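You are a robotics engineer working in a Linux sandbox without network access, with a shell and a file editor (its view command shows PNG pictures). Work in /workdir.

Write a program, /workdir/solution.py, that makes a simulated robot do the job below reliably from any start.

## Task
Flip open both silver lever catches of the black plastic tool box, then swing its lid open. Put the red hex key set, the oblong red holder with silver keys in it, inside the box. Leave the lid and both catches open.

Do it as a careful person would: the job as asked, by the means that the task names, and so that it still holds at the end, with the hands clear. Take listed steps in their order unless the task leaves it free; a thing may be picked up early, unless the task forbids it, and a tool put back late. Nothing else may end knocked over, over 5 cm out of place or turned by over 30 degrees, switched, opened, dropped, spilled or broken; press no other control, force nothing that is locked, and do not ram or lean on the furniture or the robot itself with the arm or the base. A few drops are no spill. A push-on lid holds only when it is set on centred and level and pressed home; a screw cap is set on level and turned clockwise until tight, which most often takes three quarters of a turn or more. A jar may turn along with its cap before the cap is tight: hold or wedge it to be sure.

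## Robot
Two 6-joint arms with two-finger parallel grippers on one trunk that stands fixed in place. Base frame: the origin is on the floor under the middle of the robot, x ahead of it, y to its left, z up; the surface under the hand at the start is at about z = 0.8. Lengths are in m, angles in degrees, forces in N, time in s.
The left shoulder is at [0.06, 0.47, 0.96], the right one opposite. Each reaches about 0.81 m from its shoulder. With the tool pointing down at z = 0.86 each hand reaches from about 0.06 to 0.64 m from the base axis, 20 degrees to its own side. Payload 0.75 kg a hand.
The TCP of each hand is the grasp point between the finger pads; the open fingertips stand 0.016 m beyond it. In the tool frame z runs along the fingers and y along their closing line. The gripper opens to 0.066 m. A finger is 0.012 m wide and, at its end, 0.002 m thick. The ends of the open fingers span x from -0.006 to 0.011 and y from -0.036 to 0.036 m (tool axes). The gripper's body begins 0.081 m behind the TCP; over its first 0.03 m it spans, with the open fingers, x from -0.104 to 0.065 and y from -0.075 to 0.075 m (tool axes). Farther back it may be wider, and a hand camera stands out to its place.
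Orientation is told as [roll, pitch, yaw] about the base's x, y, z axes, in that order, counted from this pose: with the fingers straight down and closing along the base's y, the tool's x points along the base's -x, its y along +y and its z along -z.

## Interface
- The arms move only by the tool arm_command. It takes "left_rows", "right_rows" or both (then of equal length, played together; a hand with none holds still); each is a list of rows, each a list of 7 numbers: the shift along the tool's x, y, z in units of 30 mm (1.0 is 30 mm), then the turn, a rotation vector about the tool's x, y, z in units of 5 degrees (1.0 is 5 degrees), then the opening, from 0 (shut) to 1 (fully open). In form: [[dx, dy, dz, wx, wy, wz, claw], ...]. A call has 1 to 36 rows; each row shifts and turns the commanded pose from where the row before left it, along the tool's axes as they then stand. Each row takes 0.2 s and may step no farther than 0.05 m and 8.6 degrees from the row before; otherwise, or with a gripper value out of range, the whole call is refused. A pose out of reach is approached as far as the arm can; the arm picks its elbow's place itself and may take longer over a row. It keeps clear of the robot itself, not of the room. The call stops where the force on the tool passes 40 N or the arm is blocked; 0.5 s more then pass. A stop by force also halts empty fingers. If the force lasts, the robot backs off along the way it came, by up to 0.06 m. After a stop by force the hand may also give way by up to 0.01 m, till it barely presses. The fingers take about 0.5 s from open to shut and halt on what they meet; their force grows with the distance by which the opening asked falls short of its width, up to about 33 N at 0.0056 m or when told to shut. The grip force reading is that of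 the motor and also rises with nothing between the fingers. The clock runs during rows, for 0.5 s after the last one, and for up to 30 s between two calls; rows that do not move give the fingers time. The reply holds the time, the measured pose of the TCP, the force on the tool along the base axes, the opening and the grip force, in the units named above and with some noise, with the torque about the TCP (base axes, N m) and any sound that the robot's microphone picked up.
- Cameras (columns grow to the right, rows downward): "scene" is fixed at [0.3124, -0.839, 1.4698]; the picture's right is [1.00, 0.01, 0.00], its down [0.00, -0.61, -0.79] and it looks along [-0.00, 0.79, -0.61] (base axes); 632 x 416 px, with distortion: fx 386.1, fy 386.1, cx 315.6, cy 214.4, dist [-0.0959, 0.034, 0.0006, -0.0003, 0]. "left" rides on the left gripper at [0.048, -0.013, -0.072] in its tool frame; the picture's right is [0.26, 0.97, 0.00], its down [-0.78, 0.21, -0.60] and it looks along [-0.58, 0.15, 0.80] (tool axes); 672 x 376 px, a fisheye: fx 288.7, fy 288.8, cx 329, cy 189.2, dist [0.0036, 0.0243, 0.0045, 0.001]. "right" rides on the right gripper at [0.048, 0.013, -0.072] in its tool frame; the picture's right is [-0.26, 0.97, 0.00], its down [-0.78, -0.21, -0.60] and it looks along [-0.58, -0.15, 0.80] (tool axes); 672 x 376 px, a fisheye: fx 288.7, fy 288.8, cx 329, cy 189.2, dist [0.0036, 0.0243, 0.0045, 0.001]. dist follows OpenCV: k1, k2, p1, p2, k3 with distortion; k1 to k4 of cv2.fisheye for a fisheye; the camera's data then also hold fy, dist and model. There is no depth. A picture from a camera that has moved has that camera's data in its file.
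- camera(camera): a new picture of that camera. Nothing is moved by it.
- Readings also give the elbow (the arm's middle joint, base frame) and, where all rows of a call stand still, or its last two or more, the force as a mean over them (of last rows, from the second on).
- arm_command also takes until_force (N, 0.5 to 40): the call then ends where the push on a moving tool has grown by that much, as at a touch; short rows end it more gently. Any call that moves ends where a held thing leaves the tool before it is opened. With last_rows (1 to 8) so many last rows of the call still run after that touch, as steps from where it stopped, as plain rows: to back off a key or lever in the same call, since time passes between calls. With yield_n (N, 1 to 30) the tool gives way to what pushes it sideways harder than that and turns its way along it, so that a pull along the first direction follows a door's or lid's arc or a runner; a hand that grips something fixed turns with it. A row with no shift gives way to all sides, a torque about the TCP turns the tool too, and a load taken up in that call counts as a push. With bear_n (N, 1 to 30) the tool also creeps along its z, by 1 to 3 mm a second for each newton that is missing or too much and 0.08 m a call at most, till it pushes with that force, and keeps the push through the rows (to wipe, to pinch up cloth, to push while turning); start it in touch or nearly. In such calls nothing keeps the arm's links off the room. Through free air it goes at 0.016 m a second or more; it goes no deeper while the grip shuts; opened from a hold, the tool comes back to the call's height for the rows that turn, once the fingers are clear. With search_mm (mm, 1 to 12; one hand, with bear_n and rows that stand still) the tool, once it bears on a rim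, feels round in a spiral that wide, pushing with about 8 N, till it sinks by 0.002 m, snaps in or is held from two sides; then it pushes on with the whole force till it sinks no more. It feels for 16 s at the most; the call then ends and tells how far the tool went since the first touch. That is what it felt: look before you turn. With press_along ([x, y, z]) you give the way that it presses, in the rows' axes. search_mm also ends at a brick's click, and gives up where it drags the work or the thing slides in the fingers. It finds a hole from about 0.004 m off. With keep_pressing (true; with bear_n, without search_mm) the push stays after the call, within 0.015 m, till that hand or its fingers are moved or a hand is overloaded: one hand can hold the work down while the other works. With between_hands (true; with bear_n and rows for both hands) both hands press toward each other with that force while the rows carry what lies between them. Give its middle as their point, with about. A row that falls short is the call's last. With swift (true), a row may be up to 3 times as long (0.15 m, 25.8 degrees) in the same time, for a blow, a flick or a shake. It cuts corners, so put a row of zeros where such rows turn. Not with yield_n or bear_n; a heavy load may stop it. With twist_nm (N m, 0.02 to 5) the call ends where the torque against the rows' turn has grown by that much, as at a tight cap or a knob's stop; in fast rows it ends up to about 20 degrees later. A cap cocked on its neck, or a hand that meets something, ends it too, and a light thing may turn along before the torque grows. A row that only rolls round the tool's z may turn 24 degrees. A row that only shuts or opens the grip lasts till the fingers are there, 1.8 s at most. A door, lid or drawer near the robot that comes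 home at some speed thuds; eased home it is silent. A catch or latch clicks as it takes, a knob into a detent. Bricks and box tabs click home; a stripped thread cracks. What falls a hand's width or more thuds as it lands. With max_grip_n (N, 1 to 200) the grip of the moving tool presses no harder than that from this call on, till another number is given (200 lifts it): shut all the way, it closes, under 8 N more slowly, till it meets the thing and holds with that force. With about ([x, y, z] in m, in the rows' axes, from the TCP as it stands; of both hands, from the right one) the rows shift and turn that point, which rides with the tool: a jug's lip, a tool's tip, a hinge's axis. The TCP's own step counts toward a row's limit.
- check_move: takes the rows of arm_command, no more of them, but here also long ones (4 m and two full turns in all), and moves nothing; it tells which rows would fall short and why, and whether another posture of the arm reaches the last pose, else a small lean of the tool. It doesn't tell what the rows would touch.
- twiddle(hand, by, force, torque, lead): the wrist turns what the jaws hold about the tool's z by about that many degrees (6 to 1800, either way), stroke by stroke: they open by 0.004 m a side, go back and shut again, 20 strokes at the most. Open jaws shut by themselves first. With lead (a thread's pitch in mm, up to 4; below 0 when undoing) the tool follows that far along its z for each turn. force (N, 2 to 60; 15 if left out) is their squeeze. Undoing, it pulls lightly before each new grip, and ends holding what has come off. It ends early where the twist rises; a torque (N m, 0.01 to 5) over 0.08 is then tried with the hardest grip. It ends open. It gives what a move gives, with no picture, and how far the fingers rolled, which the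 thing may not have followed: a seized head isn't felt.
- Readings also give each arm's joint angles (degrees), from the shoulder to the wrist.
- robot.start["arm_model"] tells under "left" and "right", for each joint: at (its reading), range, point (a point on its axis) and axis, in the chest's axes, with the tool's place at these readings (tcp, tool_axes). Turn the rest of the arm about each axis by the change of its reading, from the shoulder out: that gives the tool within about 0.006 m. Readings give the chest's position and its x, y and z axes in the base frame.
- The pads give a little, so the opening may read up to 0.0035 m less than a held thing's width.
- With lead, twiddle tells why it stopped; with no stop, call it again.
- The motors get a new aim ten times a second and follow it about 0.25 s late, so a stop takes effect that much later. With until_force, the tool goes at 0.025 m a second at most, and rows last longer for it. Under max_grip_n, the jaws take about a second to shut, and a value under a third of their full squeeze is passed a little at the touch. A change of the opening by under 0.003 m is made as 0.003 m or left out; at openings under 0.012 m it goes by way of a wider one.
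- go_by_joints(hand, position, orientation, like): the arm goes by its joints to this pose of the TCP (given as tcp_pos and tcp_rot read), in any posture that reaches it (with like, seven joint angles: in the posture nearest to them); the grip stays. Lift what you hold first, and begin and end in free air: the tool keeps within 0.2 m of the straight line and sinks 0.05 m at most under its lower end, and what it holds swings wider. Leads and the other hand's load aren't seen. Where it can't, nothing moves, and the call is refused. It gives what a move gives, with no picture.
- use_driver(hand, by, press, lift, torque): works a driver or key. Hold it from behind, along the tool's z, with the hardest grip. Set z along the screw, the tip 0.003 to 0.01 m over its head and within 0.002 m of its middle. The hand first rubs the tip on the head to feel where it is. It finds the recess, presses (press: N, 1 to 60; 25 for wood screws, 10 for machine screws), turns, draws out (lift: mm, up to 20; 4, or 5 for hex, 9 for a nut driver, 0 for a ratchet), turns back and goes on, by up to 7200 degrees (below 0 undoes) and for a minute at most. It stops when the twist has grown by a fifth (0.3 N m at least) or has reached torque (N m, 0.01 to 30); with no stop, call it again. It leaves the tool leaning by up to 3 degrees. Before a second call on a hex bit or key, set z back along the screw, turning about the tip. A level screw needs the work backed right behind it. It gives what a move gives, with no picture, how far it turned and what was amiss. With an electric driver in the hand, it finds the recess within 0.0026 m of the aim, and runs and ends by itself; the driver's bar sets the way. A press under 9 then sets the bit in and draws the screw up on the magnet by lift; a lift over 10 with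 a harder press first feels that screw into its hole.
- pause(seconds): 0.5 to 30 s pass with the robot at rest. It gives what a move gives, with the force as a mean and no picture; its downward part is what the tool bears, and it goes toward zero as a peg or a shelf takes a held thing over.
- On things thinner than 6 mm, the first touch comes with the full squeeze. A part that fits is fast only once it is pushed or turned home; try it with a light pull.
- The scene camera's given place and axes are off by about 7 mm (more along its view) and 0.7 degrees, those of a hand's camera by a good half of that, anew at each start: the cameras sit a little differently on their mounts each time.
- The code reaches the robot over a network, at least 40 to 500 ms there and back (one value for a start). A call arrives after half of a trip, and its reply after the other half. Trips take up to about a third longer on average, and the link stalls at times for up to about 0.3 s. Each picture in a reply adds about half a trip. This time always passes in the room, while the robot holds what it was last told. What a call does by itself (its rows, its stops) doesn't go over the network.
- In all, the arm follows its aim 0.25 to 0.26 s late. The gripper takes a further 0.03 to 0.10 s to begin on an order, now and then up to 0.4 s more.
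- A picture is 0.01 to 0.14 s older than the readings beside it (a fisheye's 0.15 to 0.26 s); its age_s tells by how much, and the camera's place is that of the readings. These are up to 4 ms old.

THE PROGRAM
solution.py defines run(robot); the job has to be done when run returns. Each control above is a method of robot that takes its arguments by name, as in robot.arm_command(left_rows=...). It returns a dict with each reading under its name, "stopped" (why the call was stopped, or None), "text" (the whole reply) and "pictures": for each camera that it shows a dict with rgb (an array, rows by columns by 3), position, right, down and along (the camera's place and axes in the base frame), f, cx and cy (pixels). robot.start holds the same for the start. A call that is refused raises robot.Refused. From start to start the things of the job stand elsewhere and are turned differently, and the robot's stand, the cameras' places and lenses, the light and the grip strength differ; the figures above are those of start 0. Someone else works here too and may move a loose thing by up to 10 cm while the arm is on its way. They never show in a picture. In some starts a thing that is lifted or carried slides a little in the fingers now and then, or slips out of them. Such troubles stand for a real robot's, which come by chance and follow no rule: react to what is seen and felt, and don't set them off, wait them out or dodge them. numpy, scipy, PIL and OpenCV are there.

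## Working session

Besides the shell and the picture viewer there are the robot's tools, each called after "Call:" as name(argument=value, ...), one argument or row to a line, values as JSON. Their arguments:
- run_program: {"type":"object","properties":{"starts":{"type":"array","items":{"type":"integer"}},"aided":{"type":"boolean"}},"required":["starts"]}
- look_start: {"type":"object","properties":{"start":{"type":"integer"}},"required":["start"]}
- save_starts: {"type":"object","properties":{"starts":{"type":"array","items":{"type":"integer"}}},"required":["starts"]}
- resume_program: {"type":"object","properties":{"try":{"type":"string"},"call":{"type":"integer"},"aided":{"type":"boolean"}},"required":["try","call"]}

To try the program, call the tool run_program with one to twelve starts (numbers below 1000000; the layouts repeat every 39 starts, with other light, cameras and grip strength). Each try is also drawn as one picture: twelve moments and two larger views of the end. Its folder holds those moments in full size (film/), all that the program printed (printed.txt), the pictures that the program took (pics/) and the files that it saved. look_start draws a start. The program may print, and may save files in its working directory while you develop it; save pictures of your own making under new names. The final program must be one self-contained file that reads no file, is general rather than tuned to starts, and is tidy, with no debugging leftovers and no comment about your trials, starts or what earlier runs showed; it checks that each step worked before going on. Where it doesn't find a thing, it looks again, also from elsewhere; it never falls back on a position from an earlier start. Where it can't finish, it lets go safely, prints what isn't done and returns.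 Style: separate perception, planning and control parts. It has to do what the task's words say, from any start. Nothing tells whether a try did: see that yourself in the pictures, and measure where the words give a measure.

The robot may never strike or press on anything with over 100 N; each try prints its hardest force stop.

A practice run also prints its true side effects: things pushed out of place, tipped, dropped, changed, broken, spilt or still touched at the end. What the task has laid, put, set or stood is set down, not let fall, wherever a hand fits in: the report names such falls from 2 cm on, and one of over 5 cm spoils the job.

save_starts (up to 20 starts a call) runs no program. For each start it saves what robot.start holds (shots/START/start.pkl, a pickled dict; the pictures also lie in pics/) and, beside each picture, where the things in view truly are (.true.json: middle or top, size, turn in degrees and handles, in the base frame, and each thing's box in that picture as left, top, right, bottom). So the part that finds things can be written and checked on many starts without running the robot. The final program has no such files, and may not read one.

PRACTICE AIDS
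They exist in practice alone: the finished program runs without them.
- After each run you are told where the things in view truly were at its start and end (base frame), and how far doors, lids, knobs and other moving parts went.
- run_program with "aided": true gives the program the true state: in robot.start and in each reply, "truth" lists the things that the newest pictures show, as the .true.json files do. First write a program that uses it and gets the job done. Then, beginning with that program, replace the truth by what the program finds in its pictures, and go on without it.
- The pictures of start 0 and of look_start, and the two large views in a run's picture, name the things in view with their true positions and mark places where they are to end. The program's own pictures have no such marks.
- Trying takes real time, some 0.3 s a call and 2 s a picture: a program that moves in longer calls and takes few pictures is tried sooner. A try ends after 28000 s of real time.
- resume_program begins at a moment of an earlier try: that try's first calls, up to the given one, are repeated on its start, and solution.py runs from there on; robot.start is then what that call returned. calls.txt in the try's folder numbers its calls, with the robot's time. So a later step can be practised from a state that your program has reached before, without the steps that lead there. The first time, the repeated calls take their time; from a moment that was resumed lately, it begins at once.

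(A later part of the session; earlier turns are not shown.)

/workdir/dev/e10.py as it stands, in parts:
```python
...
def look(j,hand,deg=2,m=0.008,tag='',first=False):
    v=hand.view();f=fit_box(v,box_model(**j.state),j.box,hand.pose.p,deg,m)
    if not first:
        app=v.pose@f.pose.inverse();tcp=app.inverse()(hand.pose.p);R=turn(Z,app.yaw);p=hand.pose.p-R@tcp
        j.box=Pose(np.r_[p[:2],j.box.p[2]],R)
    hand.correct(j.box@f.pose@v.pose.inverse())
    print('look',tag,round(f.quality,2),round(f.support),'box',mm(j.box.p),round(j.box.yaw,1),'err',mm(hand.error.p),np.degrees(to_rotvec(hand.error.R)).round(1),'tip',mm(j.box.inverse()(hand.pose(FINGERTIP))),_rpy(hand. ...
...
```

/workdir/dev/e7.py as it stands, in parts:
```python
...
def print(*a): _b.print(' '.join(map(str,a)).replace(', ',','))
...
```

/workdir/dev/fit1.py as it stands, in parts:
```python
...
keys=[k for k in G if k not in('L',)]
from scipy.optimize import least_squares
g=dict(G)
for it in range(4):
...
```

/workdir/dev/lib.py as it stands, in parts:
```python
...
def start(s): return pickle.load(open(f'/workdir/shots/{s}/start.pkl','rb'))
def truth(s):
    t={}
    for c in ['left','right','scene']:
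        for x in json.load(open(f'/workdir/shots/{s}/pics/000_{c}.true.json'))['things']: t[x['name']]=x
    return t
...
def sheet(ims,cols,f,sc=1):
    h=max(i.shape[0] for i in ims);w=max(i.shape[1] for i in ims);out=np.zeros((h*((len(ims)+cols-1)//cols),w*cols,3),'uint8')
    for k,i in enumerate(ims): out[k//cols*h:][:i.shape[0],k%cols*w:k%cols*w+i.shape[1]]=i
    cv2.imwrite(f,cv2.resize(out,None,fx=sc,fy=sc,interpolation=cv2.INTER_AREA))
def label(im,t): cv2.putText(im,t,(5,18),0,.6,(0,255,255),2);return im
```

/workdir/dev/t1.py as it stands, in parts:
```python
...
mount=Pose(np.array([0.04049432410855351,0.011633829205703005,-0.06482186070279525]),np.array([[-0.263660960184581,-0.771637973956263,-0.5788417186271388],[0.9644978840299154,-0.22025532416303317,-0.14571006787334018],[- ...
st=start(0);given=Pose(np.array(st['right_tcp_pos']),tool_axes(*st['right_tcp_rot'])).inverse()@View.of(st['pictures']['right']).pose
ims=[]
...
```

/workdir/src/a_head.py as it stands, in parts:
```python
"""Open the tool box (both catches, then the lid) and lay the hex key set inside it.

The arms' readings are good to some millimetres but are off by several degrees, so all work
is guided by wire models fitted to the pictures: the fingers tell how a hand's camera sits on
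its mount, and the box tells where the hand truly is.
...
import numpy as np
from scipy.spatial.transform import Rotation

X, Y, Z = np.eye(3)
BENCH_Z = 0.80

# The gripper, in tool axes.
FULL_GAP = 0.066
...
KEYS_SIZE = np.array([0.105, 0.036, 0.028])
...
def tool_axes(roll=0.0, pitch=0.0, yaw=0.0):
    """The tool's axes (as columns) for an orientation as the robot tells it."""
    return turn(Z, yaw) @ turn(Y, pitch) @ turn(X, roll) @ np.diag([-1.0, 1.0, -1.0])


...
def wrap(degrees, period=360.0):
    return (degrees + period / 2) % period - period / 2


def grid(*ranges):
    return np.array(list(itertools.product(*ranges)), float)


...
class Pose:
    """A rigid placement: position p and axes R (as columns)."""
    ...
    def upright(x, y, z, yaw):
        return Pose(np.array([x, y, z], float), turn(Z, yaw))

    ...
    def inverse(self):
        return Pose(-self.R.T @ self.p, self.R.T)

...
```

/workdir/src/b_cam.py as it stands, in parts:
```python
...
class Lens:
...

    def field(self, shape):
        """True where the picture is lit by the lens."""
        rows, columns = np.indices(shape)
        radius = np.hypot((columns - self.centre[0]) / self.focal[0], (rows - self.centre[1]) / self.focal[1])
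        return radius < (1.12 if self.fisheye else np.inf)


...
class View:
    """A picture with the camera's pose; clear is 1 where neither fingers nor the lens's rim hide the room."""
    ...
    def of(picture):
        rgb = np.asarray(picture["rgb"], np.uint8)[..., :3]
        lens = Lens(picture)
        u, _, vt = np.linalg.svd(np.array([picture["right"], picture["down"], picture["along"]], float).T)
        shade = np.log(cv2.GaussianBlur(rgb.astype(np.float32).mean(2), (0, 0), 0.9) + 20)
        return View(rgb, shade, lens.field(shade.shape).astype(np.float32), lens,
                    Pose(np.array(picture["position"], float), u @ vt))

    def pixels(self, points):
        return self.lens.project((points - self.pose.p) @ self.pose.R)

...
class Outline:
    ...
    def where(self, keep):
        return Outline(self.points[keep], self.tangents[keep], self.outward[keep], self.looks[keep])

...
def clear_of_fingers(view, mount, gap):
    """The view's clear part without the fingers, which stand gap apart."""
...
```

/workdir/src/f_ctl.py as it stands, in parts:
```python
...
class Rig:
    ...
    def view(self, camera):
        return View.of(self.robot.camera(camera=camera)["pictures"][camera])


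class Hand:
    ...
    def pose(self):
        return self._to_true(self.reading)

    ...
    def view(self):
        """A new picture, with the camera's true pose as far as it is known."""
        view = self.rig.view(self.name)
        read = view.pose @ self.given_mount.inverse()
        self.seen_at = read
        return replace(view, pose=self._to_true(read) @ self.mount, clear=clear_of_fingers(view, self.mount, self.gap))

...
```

View /workdir/view/a.png

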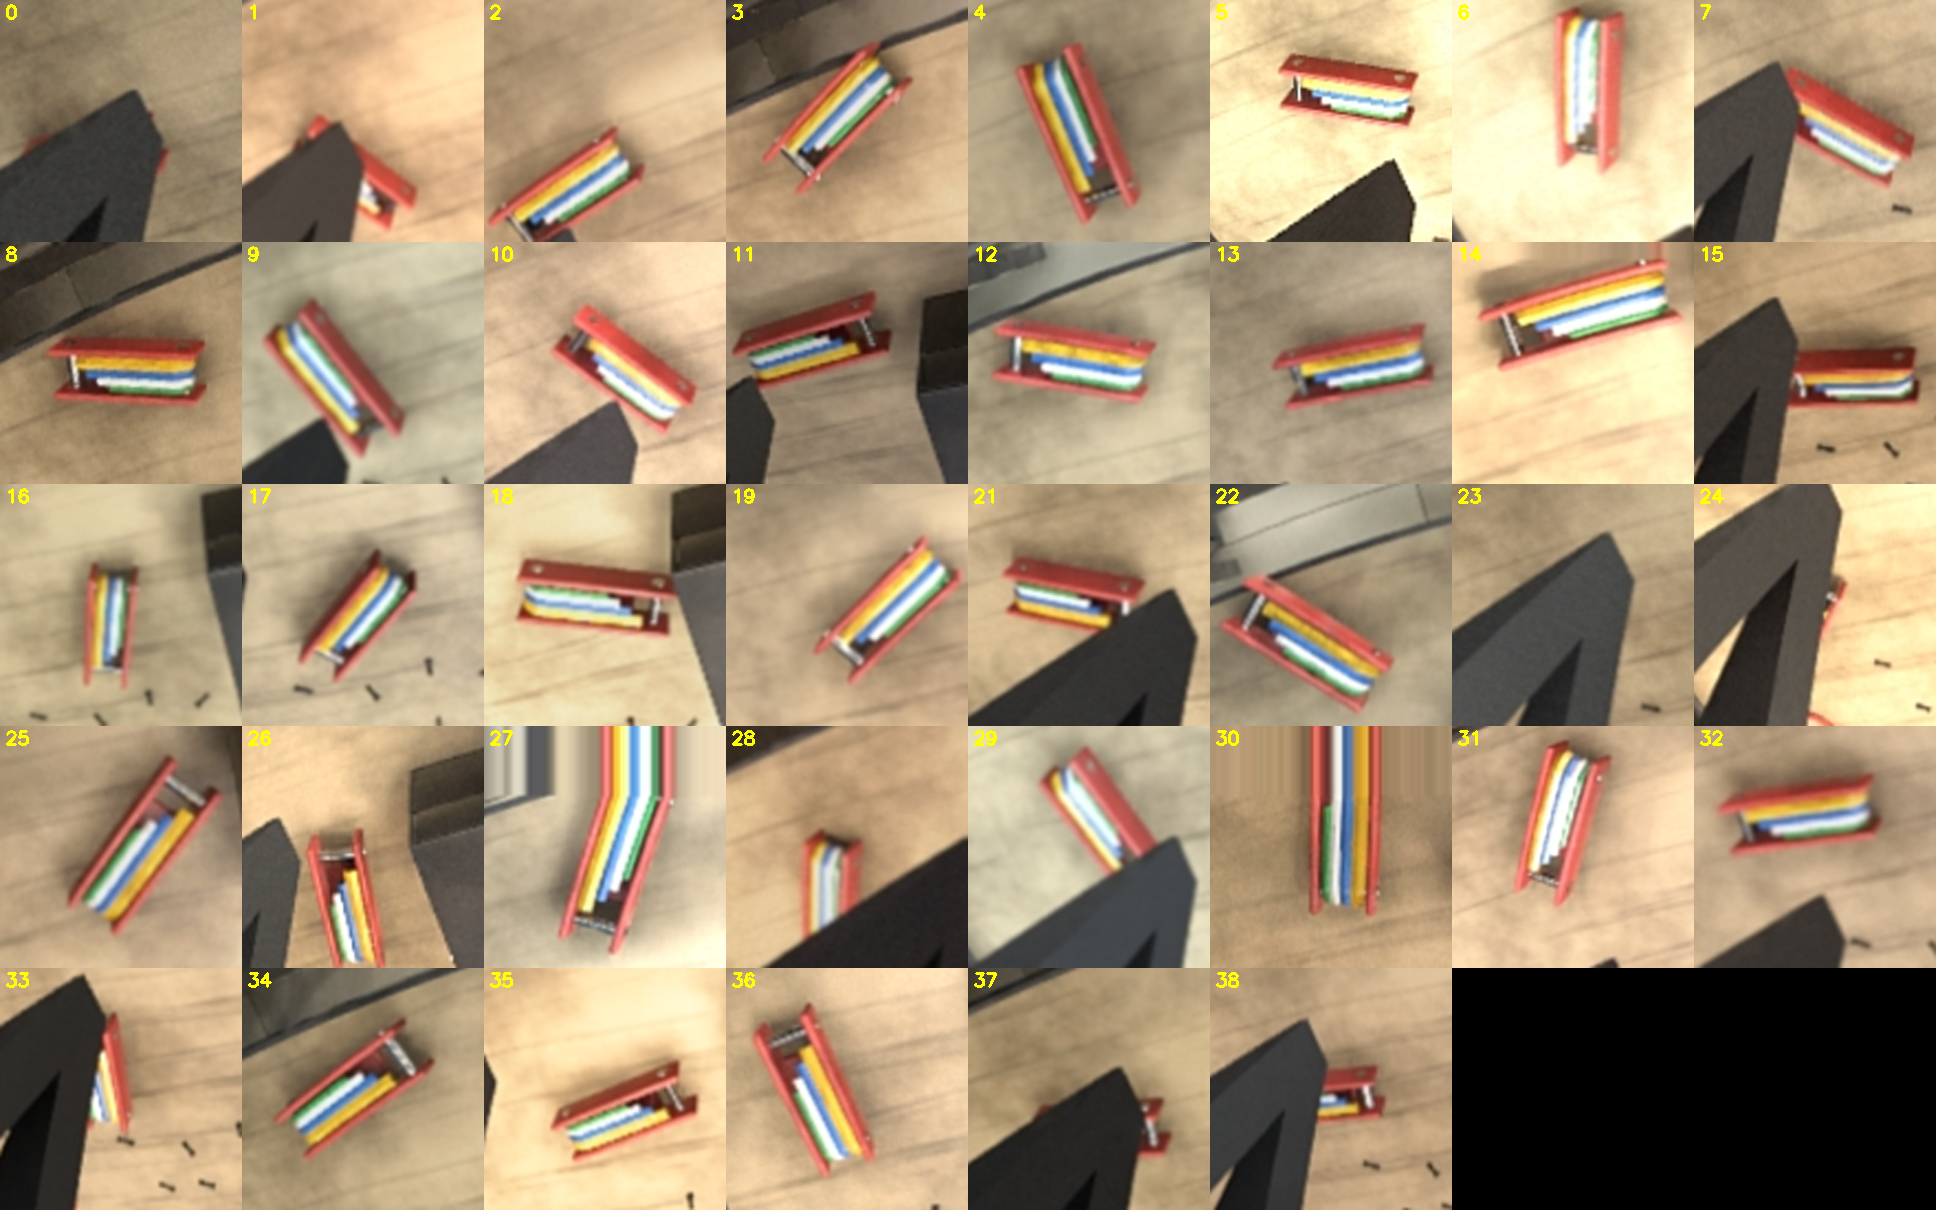

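```bash
cd /workdir; python3 - <<'E'
s=open('src/b_cam.py').read()
s=s.replace('''    def field(self, shape):''','''    def rays(self, pixels):
        """Directions in which the pixels look."""
        flat = np.asarray(pixels, float)[:, None]
        matrix = np.array([[self.focal[0], 0, self.centre[0]], [0, self.focal[1], self.centre[1]], [0, 0, 1]])
        undistort = cv2.fisheye.undistortPoints if self.fisheye else cv2.undistortPoints
        return np.c_[undistort(flat, matrix, self.dist)[:, 0], np.ones(len(flat))]

    def field(self, shape):''')
open('src/b_cam.py','w').write(s)
s=open('src/a_head.py').read()
s=s.replace("from scipy.spatial","from scipy.optimize import least_squares\nfrom scipy.spatial")
open('src/a_head.py','w').write(s)
E
cat > src/d_keys.py <<'E'


# ======================================================================================
# Perception: the hex key set
# ======================================================================================

@dataclass(frozen=True)
class Keys:
    """A sighting of the set. Its pose has the origin under its middle and x along its length."""
    pose: Pose
    size: np.ndarray
    misfit: float
    share_seen: float


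def on_level(eye, rays, z):
    """Where rays from the eye meet the level z, as x and y."""
    return (eye + rays * ((z - eye[2]) / np.minimum(rays[:, 2:], -1e-3)))[:, :2]


def red_patches(view, z):
    """Groups of red pixels over the bench: their places on the level z, and whether each borders on a hidden part."""
    red, green, blue = cv2.GaussianBlur(view.rgb.astype(np.float32), (0, 0), 0.7).transpose(2, 0, 1)
    redness = (red - green - 0.7 * np.maximum(green - blue, 0)) / (red + green + blue + 60)
    count, labels, stats, _ = cv2.connectedComponentsWithStats(np.uint8((redness > 0.10) & (view.clear > 0)))
    vivid = np.bincount(labels[redness > 0.14], minlength=count) >= 4
    rows, columns = np.nonzero((labels > 0) & vivid[labels])
    if len(rows) == 0:
        return
    spots = on_level(view.pose.p, view.lens.rays(np.c_[columns, rows]) @ view.pose.R.T, z)
    cut_off = cv2.erode(view.clear, np.ones((7, 7)), borderValue=0)[rows, columns] == 0
    near = ((spots > WORK_AREA[0]) & (spots < WORK_AREA[1])).all(1)
    spots, cut_off = spots[near], cut_off[near]
    cells = np.int32((spots - WORK_AREA[0]) / 0.003)
    plan = np.ones(np.int32((WORK_AREA[1] - WORK_AREA[0]) / 0.003) + 1, np.uint8)
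    plan[tuple(cells.T)] = 0
    distance = 0.003 * cv2.distanceTransform(plan, cv2.DIST_L2, 3)
    sizes_told = set()
    for reach in (0.018, 0.010):
        groups = cv2.connectedComponents(np.uint8(distance < reach))[1][tuple(cells.T)]
        for group in np.unique(groups):
            members = groups == group
            if members.sum() >= 25 and members.sum() not in sizes_told:
                sizes_told.add(members.sum())
                yield spots[members], cut_off[members]


def fit_keys(eye, spots, cut_off, floor, size):
    """Lay a block of that size on the floor so that its outline spans the red spots."""
    angles = np.radians(np.arange(0, 360, 15))
    directions = np.array([np.cos(angles), np.sin(angles)])
    reaches = spots @ directions
    extent = reaches.max(0)
    whole = ~((reaches > extent - 0.003) & cut_off[:, None]).any(0)
    corners = grid((-0.5, 0.5), (-0.5, 0.5), (0, 1)) * size

    def misses(guess):
        x, y, rise, yaw = guess
        outline = on_level(eye, Pose.upright(x, y, floor + rise, yaw)(corners) - eye, floor + KEYS_SIZE[2] / 2)
        beyond = (outline @ directions).max(0) - extent
        return np.r_[np.where(whole, beyond, np.minimum(beyond, 0.05 * beyond)), 0.5 * rise]

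    middle, _, slant = cv2.minAreaRect(np.float32(spots))
    best = min((least_squares(misses, [*middle, 0.0, slant + more], x_scale=[0.01, 0.01, 0.01, 10])
                for more in (0, 90)), key=lambda result: result.cost)
    x, y, rise, yaw = best.x
    misfit = np.sqrt(2 * best.cost / max(whole.sum() - 4, 1))
    return Keys(Pose.upright(x, y, floor + rise, yaw), size, float(misfit), float(whole.mean()))


def find_keys(view, floor=BENCH_Z):
    """The red thing in the view that is most like the set, upright or on its side; None if none is."""
    sightings = [fit_keys(view.pose.p, spots, cut_off, floor, size)
                 for spots, cut_off in red_patches(view, floor + KEYS_SIZE[2] / 2)
                 for size in (KEYS_SIZE, KEYS_SIZE[[0, 2, 1]])]
    return sightings
E
python3 - <<'E'
s=open('/workdir/src/a_head.py').read()
s=s.replace("BENCH_Z = 0.80\n","BENCH_Z = 0.80\nWORK_AREA = np.array([[0.15, -0.70], [0.75, 0.45]])\n")
open('/workdir/src/a_head.py','w').write(s)
E
cd dev; cat > t3.py <<'E'
from lib import *
for cam in('right','scene'):
  for s in range(39):
    T=truth(s);h=T['hex key set'];st=start(s);v=View.of(st['pictures'][cam])
    if cam!='scene':
        given=Pose(np.array(st['right_tcp_pos']),tool_axes(*st['right_tcp_rot'])).inverse()@v.pose
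        v=replace(v,clear=clear_of_fingers(v,given,.066))
    t=time.time();ks=find_keys(v);t=time.time()-t
    out=[]
    for k in ks:
        d=k.pose.p[:2]-h['centre'][:2]
        out.append((f"*{(d*1000).round()} z{(k.pose.p[2]-.8)*1000:.0f} y{wrap(k.pose.yaw-h['yaw'],180):.0f}" if np.linalg.norm(d)<.07 else f"{k.pose.p[:2].round(2)}")+f" m{k.misfit*1000:.1f} s{k.share_seen:.2f}")
    print(cam[0],s,round(t,1),' | '.join(a+' /'+b[b.index(' m'):b.index(' s')] for a,b in zip(out[::2],out[1::2])))
E
python3 t3.py
```

```text
r 0 0.0 
r 1 0.0 [ 0.55 -0.46] m11.1 s0.17 / m11.7 | [ 0.68 -0.56] m6.7 s0.29 / m7.7
r 2 0.0 *[ 41. -54.] z-16 y-4 m6.5 s0.92 / m5.6
r 3 0.0 *[ -2. -13.] z-9 y0 m1.3 s1.00 / m2.6
r 4 0.0 *[  7. -12.] z-11 y-2 m1.9 s1.00 / m1.4 | [ 0.57 -0.58] m8.4 s0.42 / m8.4
r 5 0.0 *[-11.  11.] z-26 y2 m4.1 s1.00 / m4.0
r 6 0.0 *[-13.   7.] z-25 y3 m3.8 s1.00 / m3.8
r 7 0.0 *[ 6. 15.] z-3 y-3 m2.1 s0.50 / m1.6 | [ 0.63 -0.53] m8.3 s0.50 / m8.9
r 8 0.0 *[ 8. -5.] z-12 y1 m1.8 s1.00 / m2.4
r 9 0.0 *[ 12. -34.] z-27 y6 m6.8 s0.88 / m6.6
r 10 0.0 *[15.  6.] z-14 y2 m2.5 s0.92 / m2.2
r 11 0.0 *[-19. -23.] z-2 y-0 m1.6 s0.54 / m1.4
r 12 0.0 *[ -5. -16.] z-14 y-0 m2.2 s1.00 / m2.4
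r 13 0.0 *[12.  9.] z-17 y2 m2.5 s1.00 / m2.4
r 14 0.0 *[-29.  12.] z-7 y4 m1.7 s0.71 / m2.0 | [ 0.52 -0.5 ] m6.6 s0.29 / m6.9
r 15 0.0 *[29. 13.] z-7 y8 m3.0 s0.62 / m2.7 | [ 0.66 -0.54] m12.7 s0.54 / m13.8
r 16 0.1 *[ 39. -27.] z-26 y0 m4.0 s1.00 / m5.1 | [ 0.72 -0.55] m11.0 s0.04 / m11.6 | [ 0.59 -0.37] m12.2 s1.00 / m11.3 | [ 0.61 -0.34] m13.6 s1.00 / m13.0
r 17 0.0 *[ 26. -15.] z-18 y-1 m2.6 s1.00 / m3.5 | [ 0.67 -0.55] m7.0 s0.29 / m8.3
r 18 0.0 *[  0. -11.] z-13 y3 m3.1 s0.75 / m2.7
r 19 0.0 *[16. 21.] z-16 y-1 m2.4 s1.00 / m2.4 | [ 0.57 -0.53] m8.4 s0.54 / m8.6
r 20 0.0 *[14. 13.] z-2 y-38 m8.1 s0.29 / m8.0
r 21 0.1 *[-10.  -6.] z-2 y-1 m1.5 s0.46 / m1.8 | *[-21.   5.] z-11 y6 m10.5 s0.46 / m9.5 | *[ 10. -16.] z-15 y10 m13.9 s0.46 / m13.3
r 22 0.0 *[ 18. -25.] z-4 y-1 m1.2 s1.00 / m0.9
r 23 0.0 
r 24 0.0 [ 0.71 -0.55] m10.9 s0.08 / m11.3
r 25 0.0 *[ 5. 13.] z-8 y-1 m1.4 s1.00 / m1.2 | [ 0.56 -0.53] m12.0 s0.21 / m12.3
r 26 0.0 *[ 45. -28.] z1 y1 m0.8 s1.00 / m2.0
r 27 0.0 *[5. 6.] z-1 y-3 m1.1 s0.50 / m1.8
r 28 0.0 [0.31 0.23] m12.2 s0.00 / m12.4 | *[ 39. -41.] z0 y-1 m2.8 s0.46 / m4.1
r 29 0.0 *[-6. 17.] z-4 y-4 m3.4 s0.46 / m3.0
r 30 0.0 *[-13.  14.] z-1 y-3 m1.9 s0.46 / m2.8
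r 31 0.0 *[-18.  -6.] z-7 y-1 m1.1 s1.00 / m1.9
r 32 0.0 *[-20. -10.] z-18 y-5 m2.8 s1.00 / m3.2
r 33 0.0 *[-23.  -8.] z-8 y13 m10.8 s0.46 / m8.9
r 34 0.0 *[  1. -14.] z-12 y0 m1.9 s1.00 / m2.9
r 35 0.0 *[32.  4.] z-11 y-1 m2.0 s1.00 / m2.0 | [ 0.65 -0.56] m14.5 s0.17 / m13.2
r 36 0.0 *[  0. -22.] z-10 y-1 m1.7 s1.00 / m2.0
r 37 0.0 *[19. 42.] z-2 y72 m10.1 s0.12 / m10.3
r 38 0.0 *[  8. -17.] z-3 y0 m3.3 s0.50 / m3.2 | [ 0.63 -0.57] m13.3 s0.12 / m12.3
s 0 0.1 *[ 6. 31.] z-25 y1 m5.0 s1.00 / m5.5 | [ 0.64 -0.54] m11.7 s0.67 / m11.1 | *[-5. 61.] z-64 y3 m15.0 s1.00 / m14.1 | *[27. 49.] z-58 y0 m13.8 s1.00 / m12.8
s 1 0.1 [0.27 0.4 ] m37.6 s1.00 / m38.9 | [0.29 0.19] m43.8 s1.00 / m44.2 | *[13. 12.] z-38 y6 m10.3 s1.00 / m10.1 | [ 0.68 -0.49] m27.4 s1.00 / m27.2
s 2 0.0 *[ 6. 33.] z-25 y2 m4.4 s1.00 / m5.3 | [ 0.59 -0.56] m13.0 s0.21 / m13.4
s 3 0.1 [0.3 0.6] m35.8 s1.00 / m37.7 | [ 0.39 -0.29] m36.7 s1.00 / m36.7 | [ 0.44 -0.38] m34.3 s1.00 / m34.9 | [ 0.76 -0.51] m29.7 s1.00 / m30.4
s 4 0.1 *[36.  8.] z-9 y1 m2.1 s1.00 / m3.1 | *[62. 20.] z-43 y-2 m12.9 s1.00 / m12.0 | *[ 66. -13.] z-43 y-3 m12.8 s1.00 / m12.0
s 5 0.0 *[-18. -29.] z-31 y-1 m5.6 s1.00 / m7.3 | [ 0.65 -0.7 ] m29.0 s1.00 / m30.2
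s 6 0.1 [ 0.36 -0.57] m16.6 s1.00 / m18.1 | [ 0.63 -0.71] m32.1 s1.00 / m33.8
s 7 0.0 *[ -2. -35.] z-14 y-1 m3.5 s1.00 / m4.5 | [ 0.66 -0.65] m27.6 s1.00 / m28.0
s 8 0.1 *[13. -9.] z-30 y-8 m8.7 s1.00 / m9.1 | [ 0.67 -0.58] m27.3 s1.00 / m27.5
s 9 0.1 [0.29 0.52] m36.5 s1.00 / m37.4 | *[41. 28.] z-50 y-6 m11.6 s1.00 / m12.0 | [ 0.71 -0.52] m28.2 s1.00 / m28.8
s 10 0.1 *[ 6. 27.] z-15 y0 m3.0 s1.00 / m3.4 | [ 0.65 -0.48] m24.5 s1.00 / m24.3
s 11 0.1 [ 0.46 -0.4 ] m21.6 s1.00 / m22.5 | [ 0.76 -0.69] m30.5 s1.00 / m31.8
s 12 0.1 *[ 24. -13.] z-37 y10 m9.9 s1.00 / m10.5 | [ 0.76 -0.63] m34.9 s1.00 / m36.1
s 13 0.0 *[-8. 16.] z-15 y-1 m3.2 s1.00 / m3.2
s 14 0.0 *[-1. 16.] z-13 y1 m2.4 s1.00 / m3.6
s 15 0.1 [ 0.15 -0.39] m45.8 s1.00 / m42.4 | [0.26 0.04] m10.5 s1.00 / m9.7 | *[19. 49.] z-41 y10 m10.1 s1.00 / m10.6 | [ 0.72 -0.45] m27.3 s1.00 / m27.5
s 16 0.0 *[-11.  16.] z-21 y1 m4.5 s1.00 / m3.7
s 17 0.0 *[ 7. -6.] z-21 y2 m4.8 s1.00 / m5.6 | [ 0.72 -0.61] m26.2 s1.00 / m26.6
s 18 0.0 *[ 1. 15.] z-12 y0 m2.6 s1.00 / m3.9
s 19 0.1 [0.32 0.52] m35.6 s1.00 / m36.7 | *[28.  5.] z-11 y1 m2.2 s1.00 / m2.7 | [ 0.76 -0.54] m26.8 s1.00 / m27.6
s 20 0.1 *[  7. -44.] z-33 y12 m8.7 s1.00 / m9.4 | [ 0.67 -0.76] m30.0 s1.00 / m31.4
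s 21 0.1 *[-1. 14.] z-18 y-0 m5.1 s1.00 / m4.7 | [ 0.66 -0.5 ] m24.5 s1.00 / m23.8
s 22 0.0 *[-11.  12.] z-19 y-3 m4.2 s1.00 / m5.9 | [ 0.62 -0.7 ] m31.2 s1.00 / m33.0
s 23 0.1 [ 0.51 -0.53] m12.0 s1.00 / m13.4 | [ 0.73 -0.68] m30.0 s1.00 / m31.3
s 24 0.1 *[5. 3.] z-15 y-0 m3.5 s1.00 / m2.9 | [ 0.73 -0.5 ] m24.2 s1.00 / m24.0
s 25 0.0 *[12.  2.] z-19 y-1 m4.3 s1.00 / m4.2 | [ 0.71 -0.56] m35.9 s1.00 / m36.1
s 26 0.0 *[ 8. -4.] z-15 y-1 m3.2 s1.00 / m2.5
s 27 0.1 *[13.  5.] z-30 y2 m10.1 s1.00 / m9.5 | [ 0.63 -0.54] m26.3 s1.00 / m25.9 | *[10. -5.] z-45 y2 m16.0 s1.00 / m14.3 | *[51. 14.] z-80 y2 m27.4 s1.00 / m26.3
s 28 0.1 [0.24 0.54] m19.4 s1.00 / m20.9 | *[10. 18.] z-33 y9 m8.8 s1.00 / m8.0 | [ 0.7  -0.49] m25.9 s1.00 / m25.7
s 29 0.1 *[ 8. -4.] z-21 y1 m5.0 s1.00 / m5.9 | *[36.  5.] z-56 y2 m15.1 s1.00 / m14.7 | *[ 39. -27.] z-53 y2 m14.7 s1.00 / m14.3
s 30 0.1 *[61.  8.] z-76 y-4 m21.8 s1.00 / m21.4 | [ 0.7  -0.58] m29.3 s1.00 / m29.4
s 31 0.1 [0.32 0.46] m38.7 s1.00 / m39.5 | *[55. 37.] z-69 y8 m15.8 s1.00 / m15.8 | [ 0.72 -0.53] m26.2 s1.00 / m26.7
s 32 0.1 [0.28 0.61] m30.2 s1.00 / m31.8 | [0.25 0.3 ] m17.3 s1.00 / m18.2 | *[ 15. -11.] z-16 y2 m3.7 s1.00 / m4.0 | [ 0.71 -0.54] m26.9 s1.00 / m27.3 | *[ 20. -11.] z-28 y10 m7.7 s1.00 / m7.6
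s 33 0.1 *[-1. 28.] z-21 y-1 m4.6 s1.00 / m4.8 | [ 0.71 -0.45] m25.6 s1.00 / m25.7
s 34 0.0 *[-4. 24.] z-17 y1 m3.0 s1.00 / m3.8
s 35 0.0 [0.27 0.08] m10.1 s1.00 / m6.8 | *[7. 5.] z-21 y2 m3.8 s1.00 / m4.4
s 36 0.2 [0.12 0.02] m37.6 s1.00 / m35.9 | [ 0.54 -0.34] m21.1 s1.00 / m21.3 | [ 0.68 -0.56] m13.1 s0.67 / m12.9 | [ 0.55 -0.35] m26.6 s1.00 / m26.4 | [ 0.59 -0.3 ] m38.5 s1.00 / m38.4
s 37 0.1 [0.34 0.24] m29.3 s1.00 / m31.1 | [ 0.49 -0.33] m19.8 s1.00 / m19.8 | [ 0.73 -0.46] m26.8 s1.00 / m27.0
s 38 0.1 [ 0.65 -0.5 ] m25.5 s1.00 / m24.8
```

```bash
cd /workdir/dev; cat > t4.py <<'E'
from lib import *
ims=[]
for s in (2,5,6,9,16,32,26,13,19,34,4,17):
    T=truth(s);h=T['hex key set'];st=start(s);v=View.of(st['pictures']['right'])
    given=Pose(np.array(st['right_tcp_pos']),tool_axes(*st['right_tcp_rot'])).inverse()@v.pose
    v=replace(v,clear=clear_of_fingers(v,given,.066))
    k=min(find_keys(v)[::2],key=lambda k:k.misfit)
    red, green, blue = cv2.GaussianBlur(v.rgb.astype(np.float32), (0, 0), 0.7).transpose(2, 0, 1)
    redness = (red - green - 0.7 * np.maximum(green - blue, 0)) / (red + green + blue + 60)
    u=np.int32(v.pixels(k.pose.p[None])[0]-40).clip(0);sc=6
    im=cv2.resize(v.rgb[u[1]:u[1]+80,u[0]:u[0]+80,::-1],None,fx=sc,fy=sc,interpolation=cv2.INTER_CUBIC)
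    m=cv2.resize(np.uint8((redness>.1)&(v.clear>0))[u[1]:u[1]+80,u[0]:u[0]+80],None,fx=sc,fy=sc,interpolation=cv2.INTER_NEAREST)
    cv2.drawContours(im,cv2.findContours(m,cv2.RETR_LIST,cv2.CHAIN_APPROX_NONE)[0],-1,(255,0,255),1)
    e=v.pose.p;p=k.pose.p+[0,0,.014];p=e+(p-e)*(.814-e[2])/(p[2]-e[2])-[0,0,.014]
    for q in v.pixels(Pose(p,k.pose.R)(grid((-.5,.5),(-.5,.5),(0,1))*KEYS_SIZE)): cv2.circle(im,np.int32((q-u+.5)*sc),4,(0,255,0),-1)
    ims.append(label(im,str(s)))
sheet(ims,4,'/workdir/view/a.png')
E
rm -f ../view/a.png; python3 t4.py
```

```text
(no output)
```

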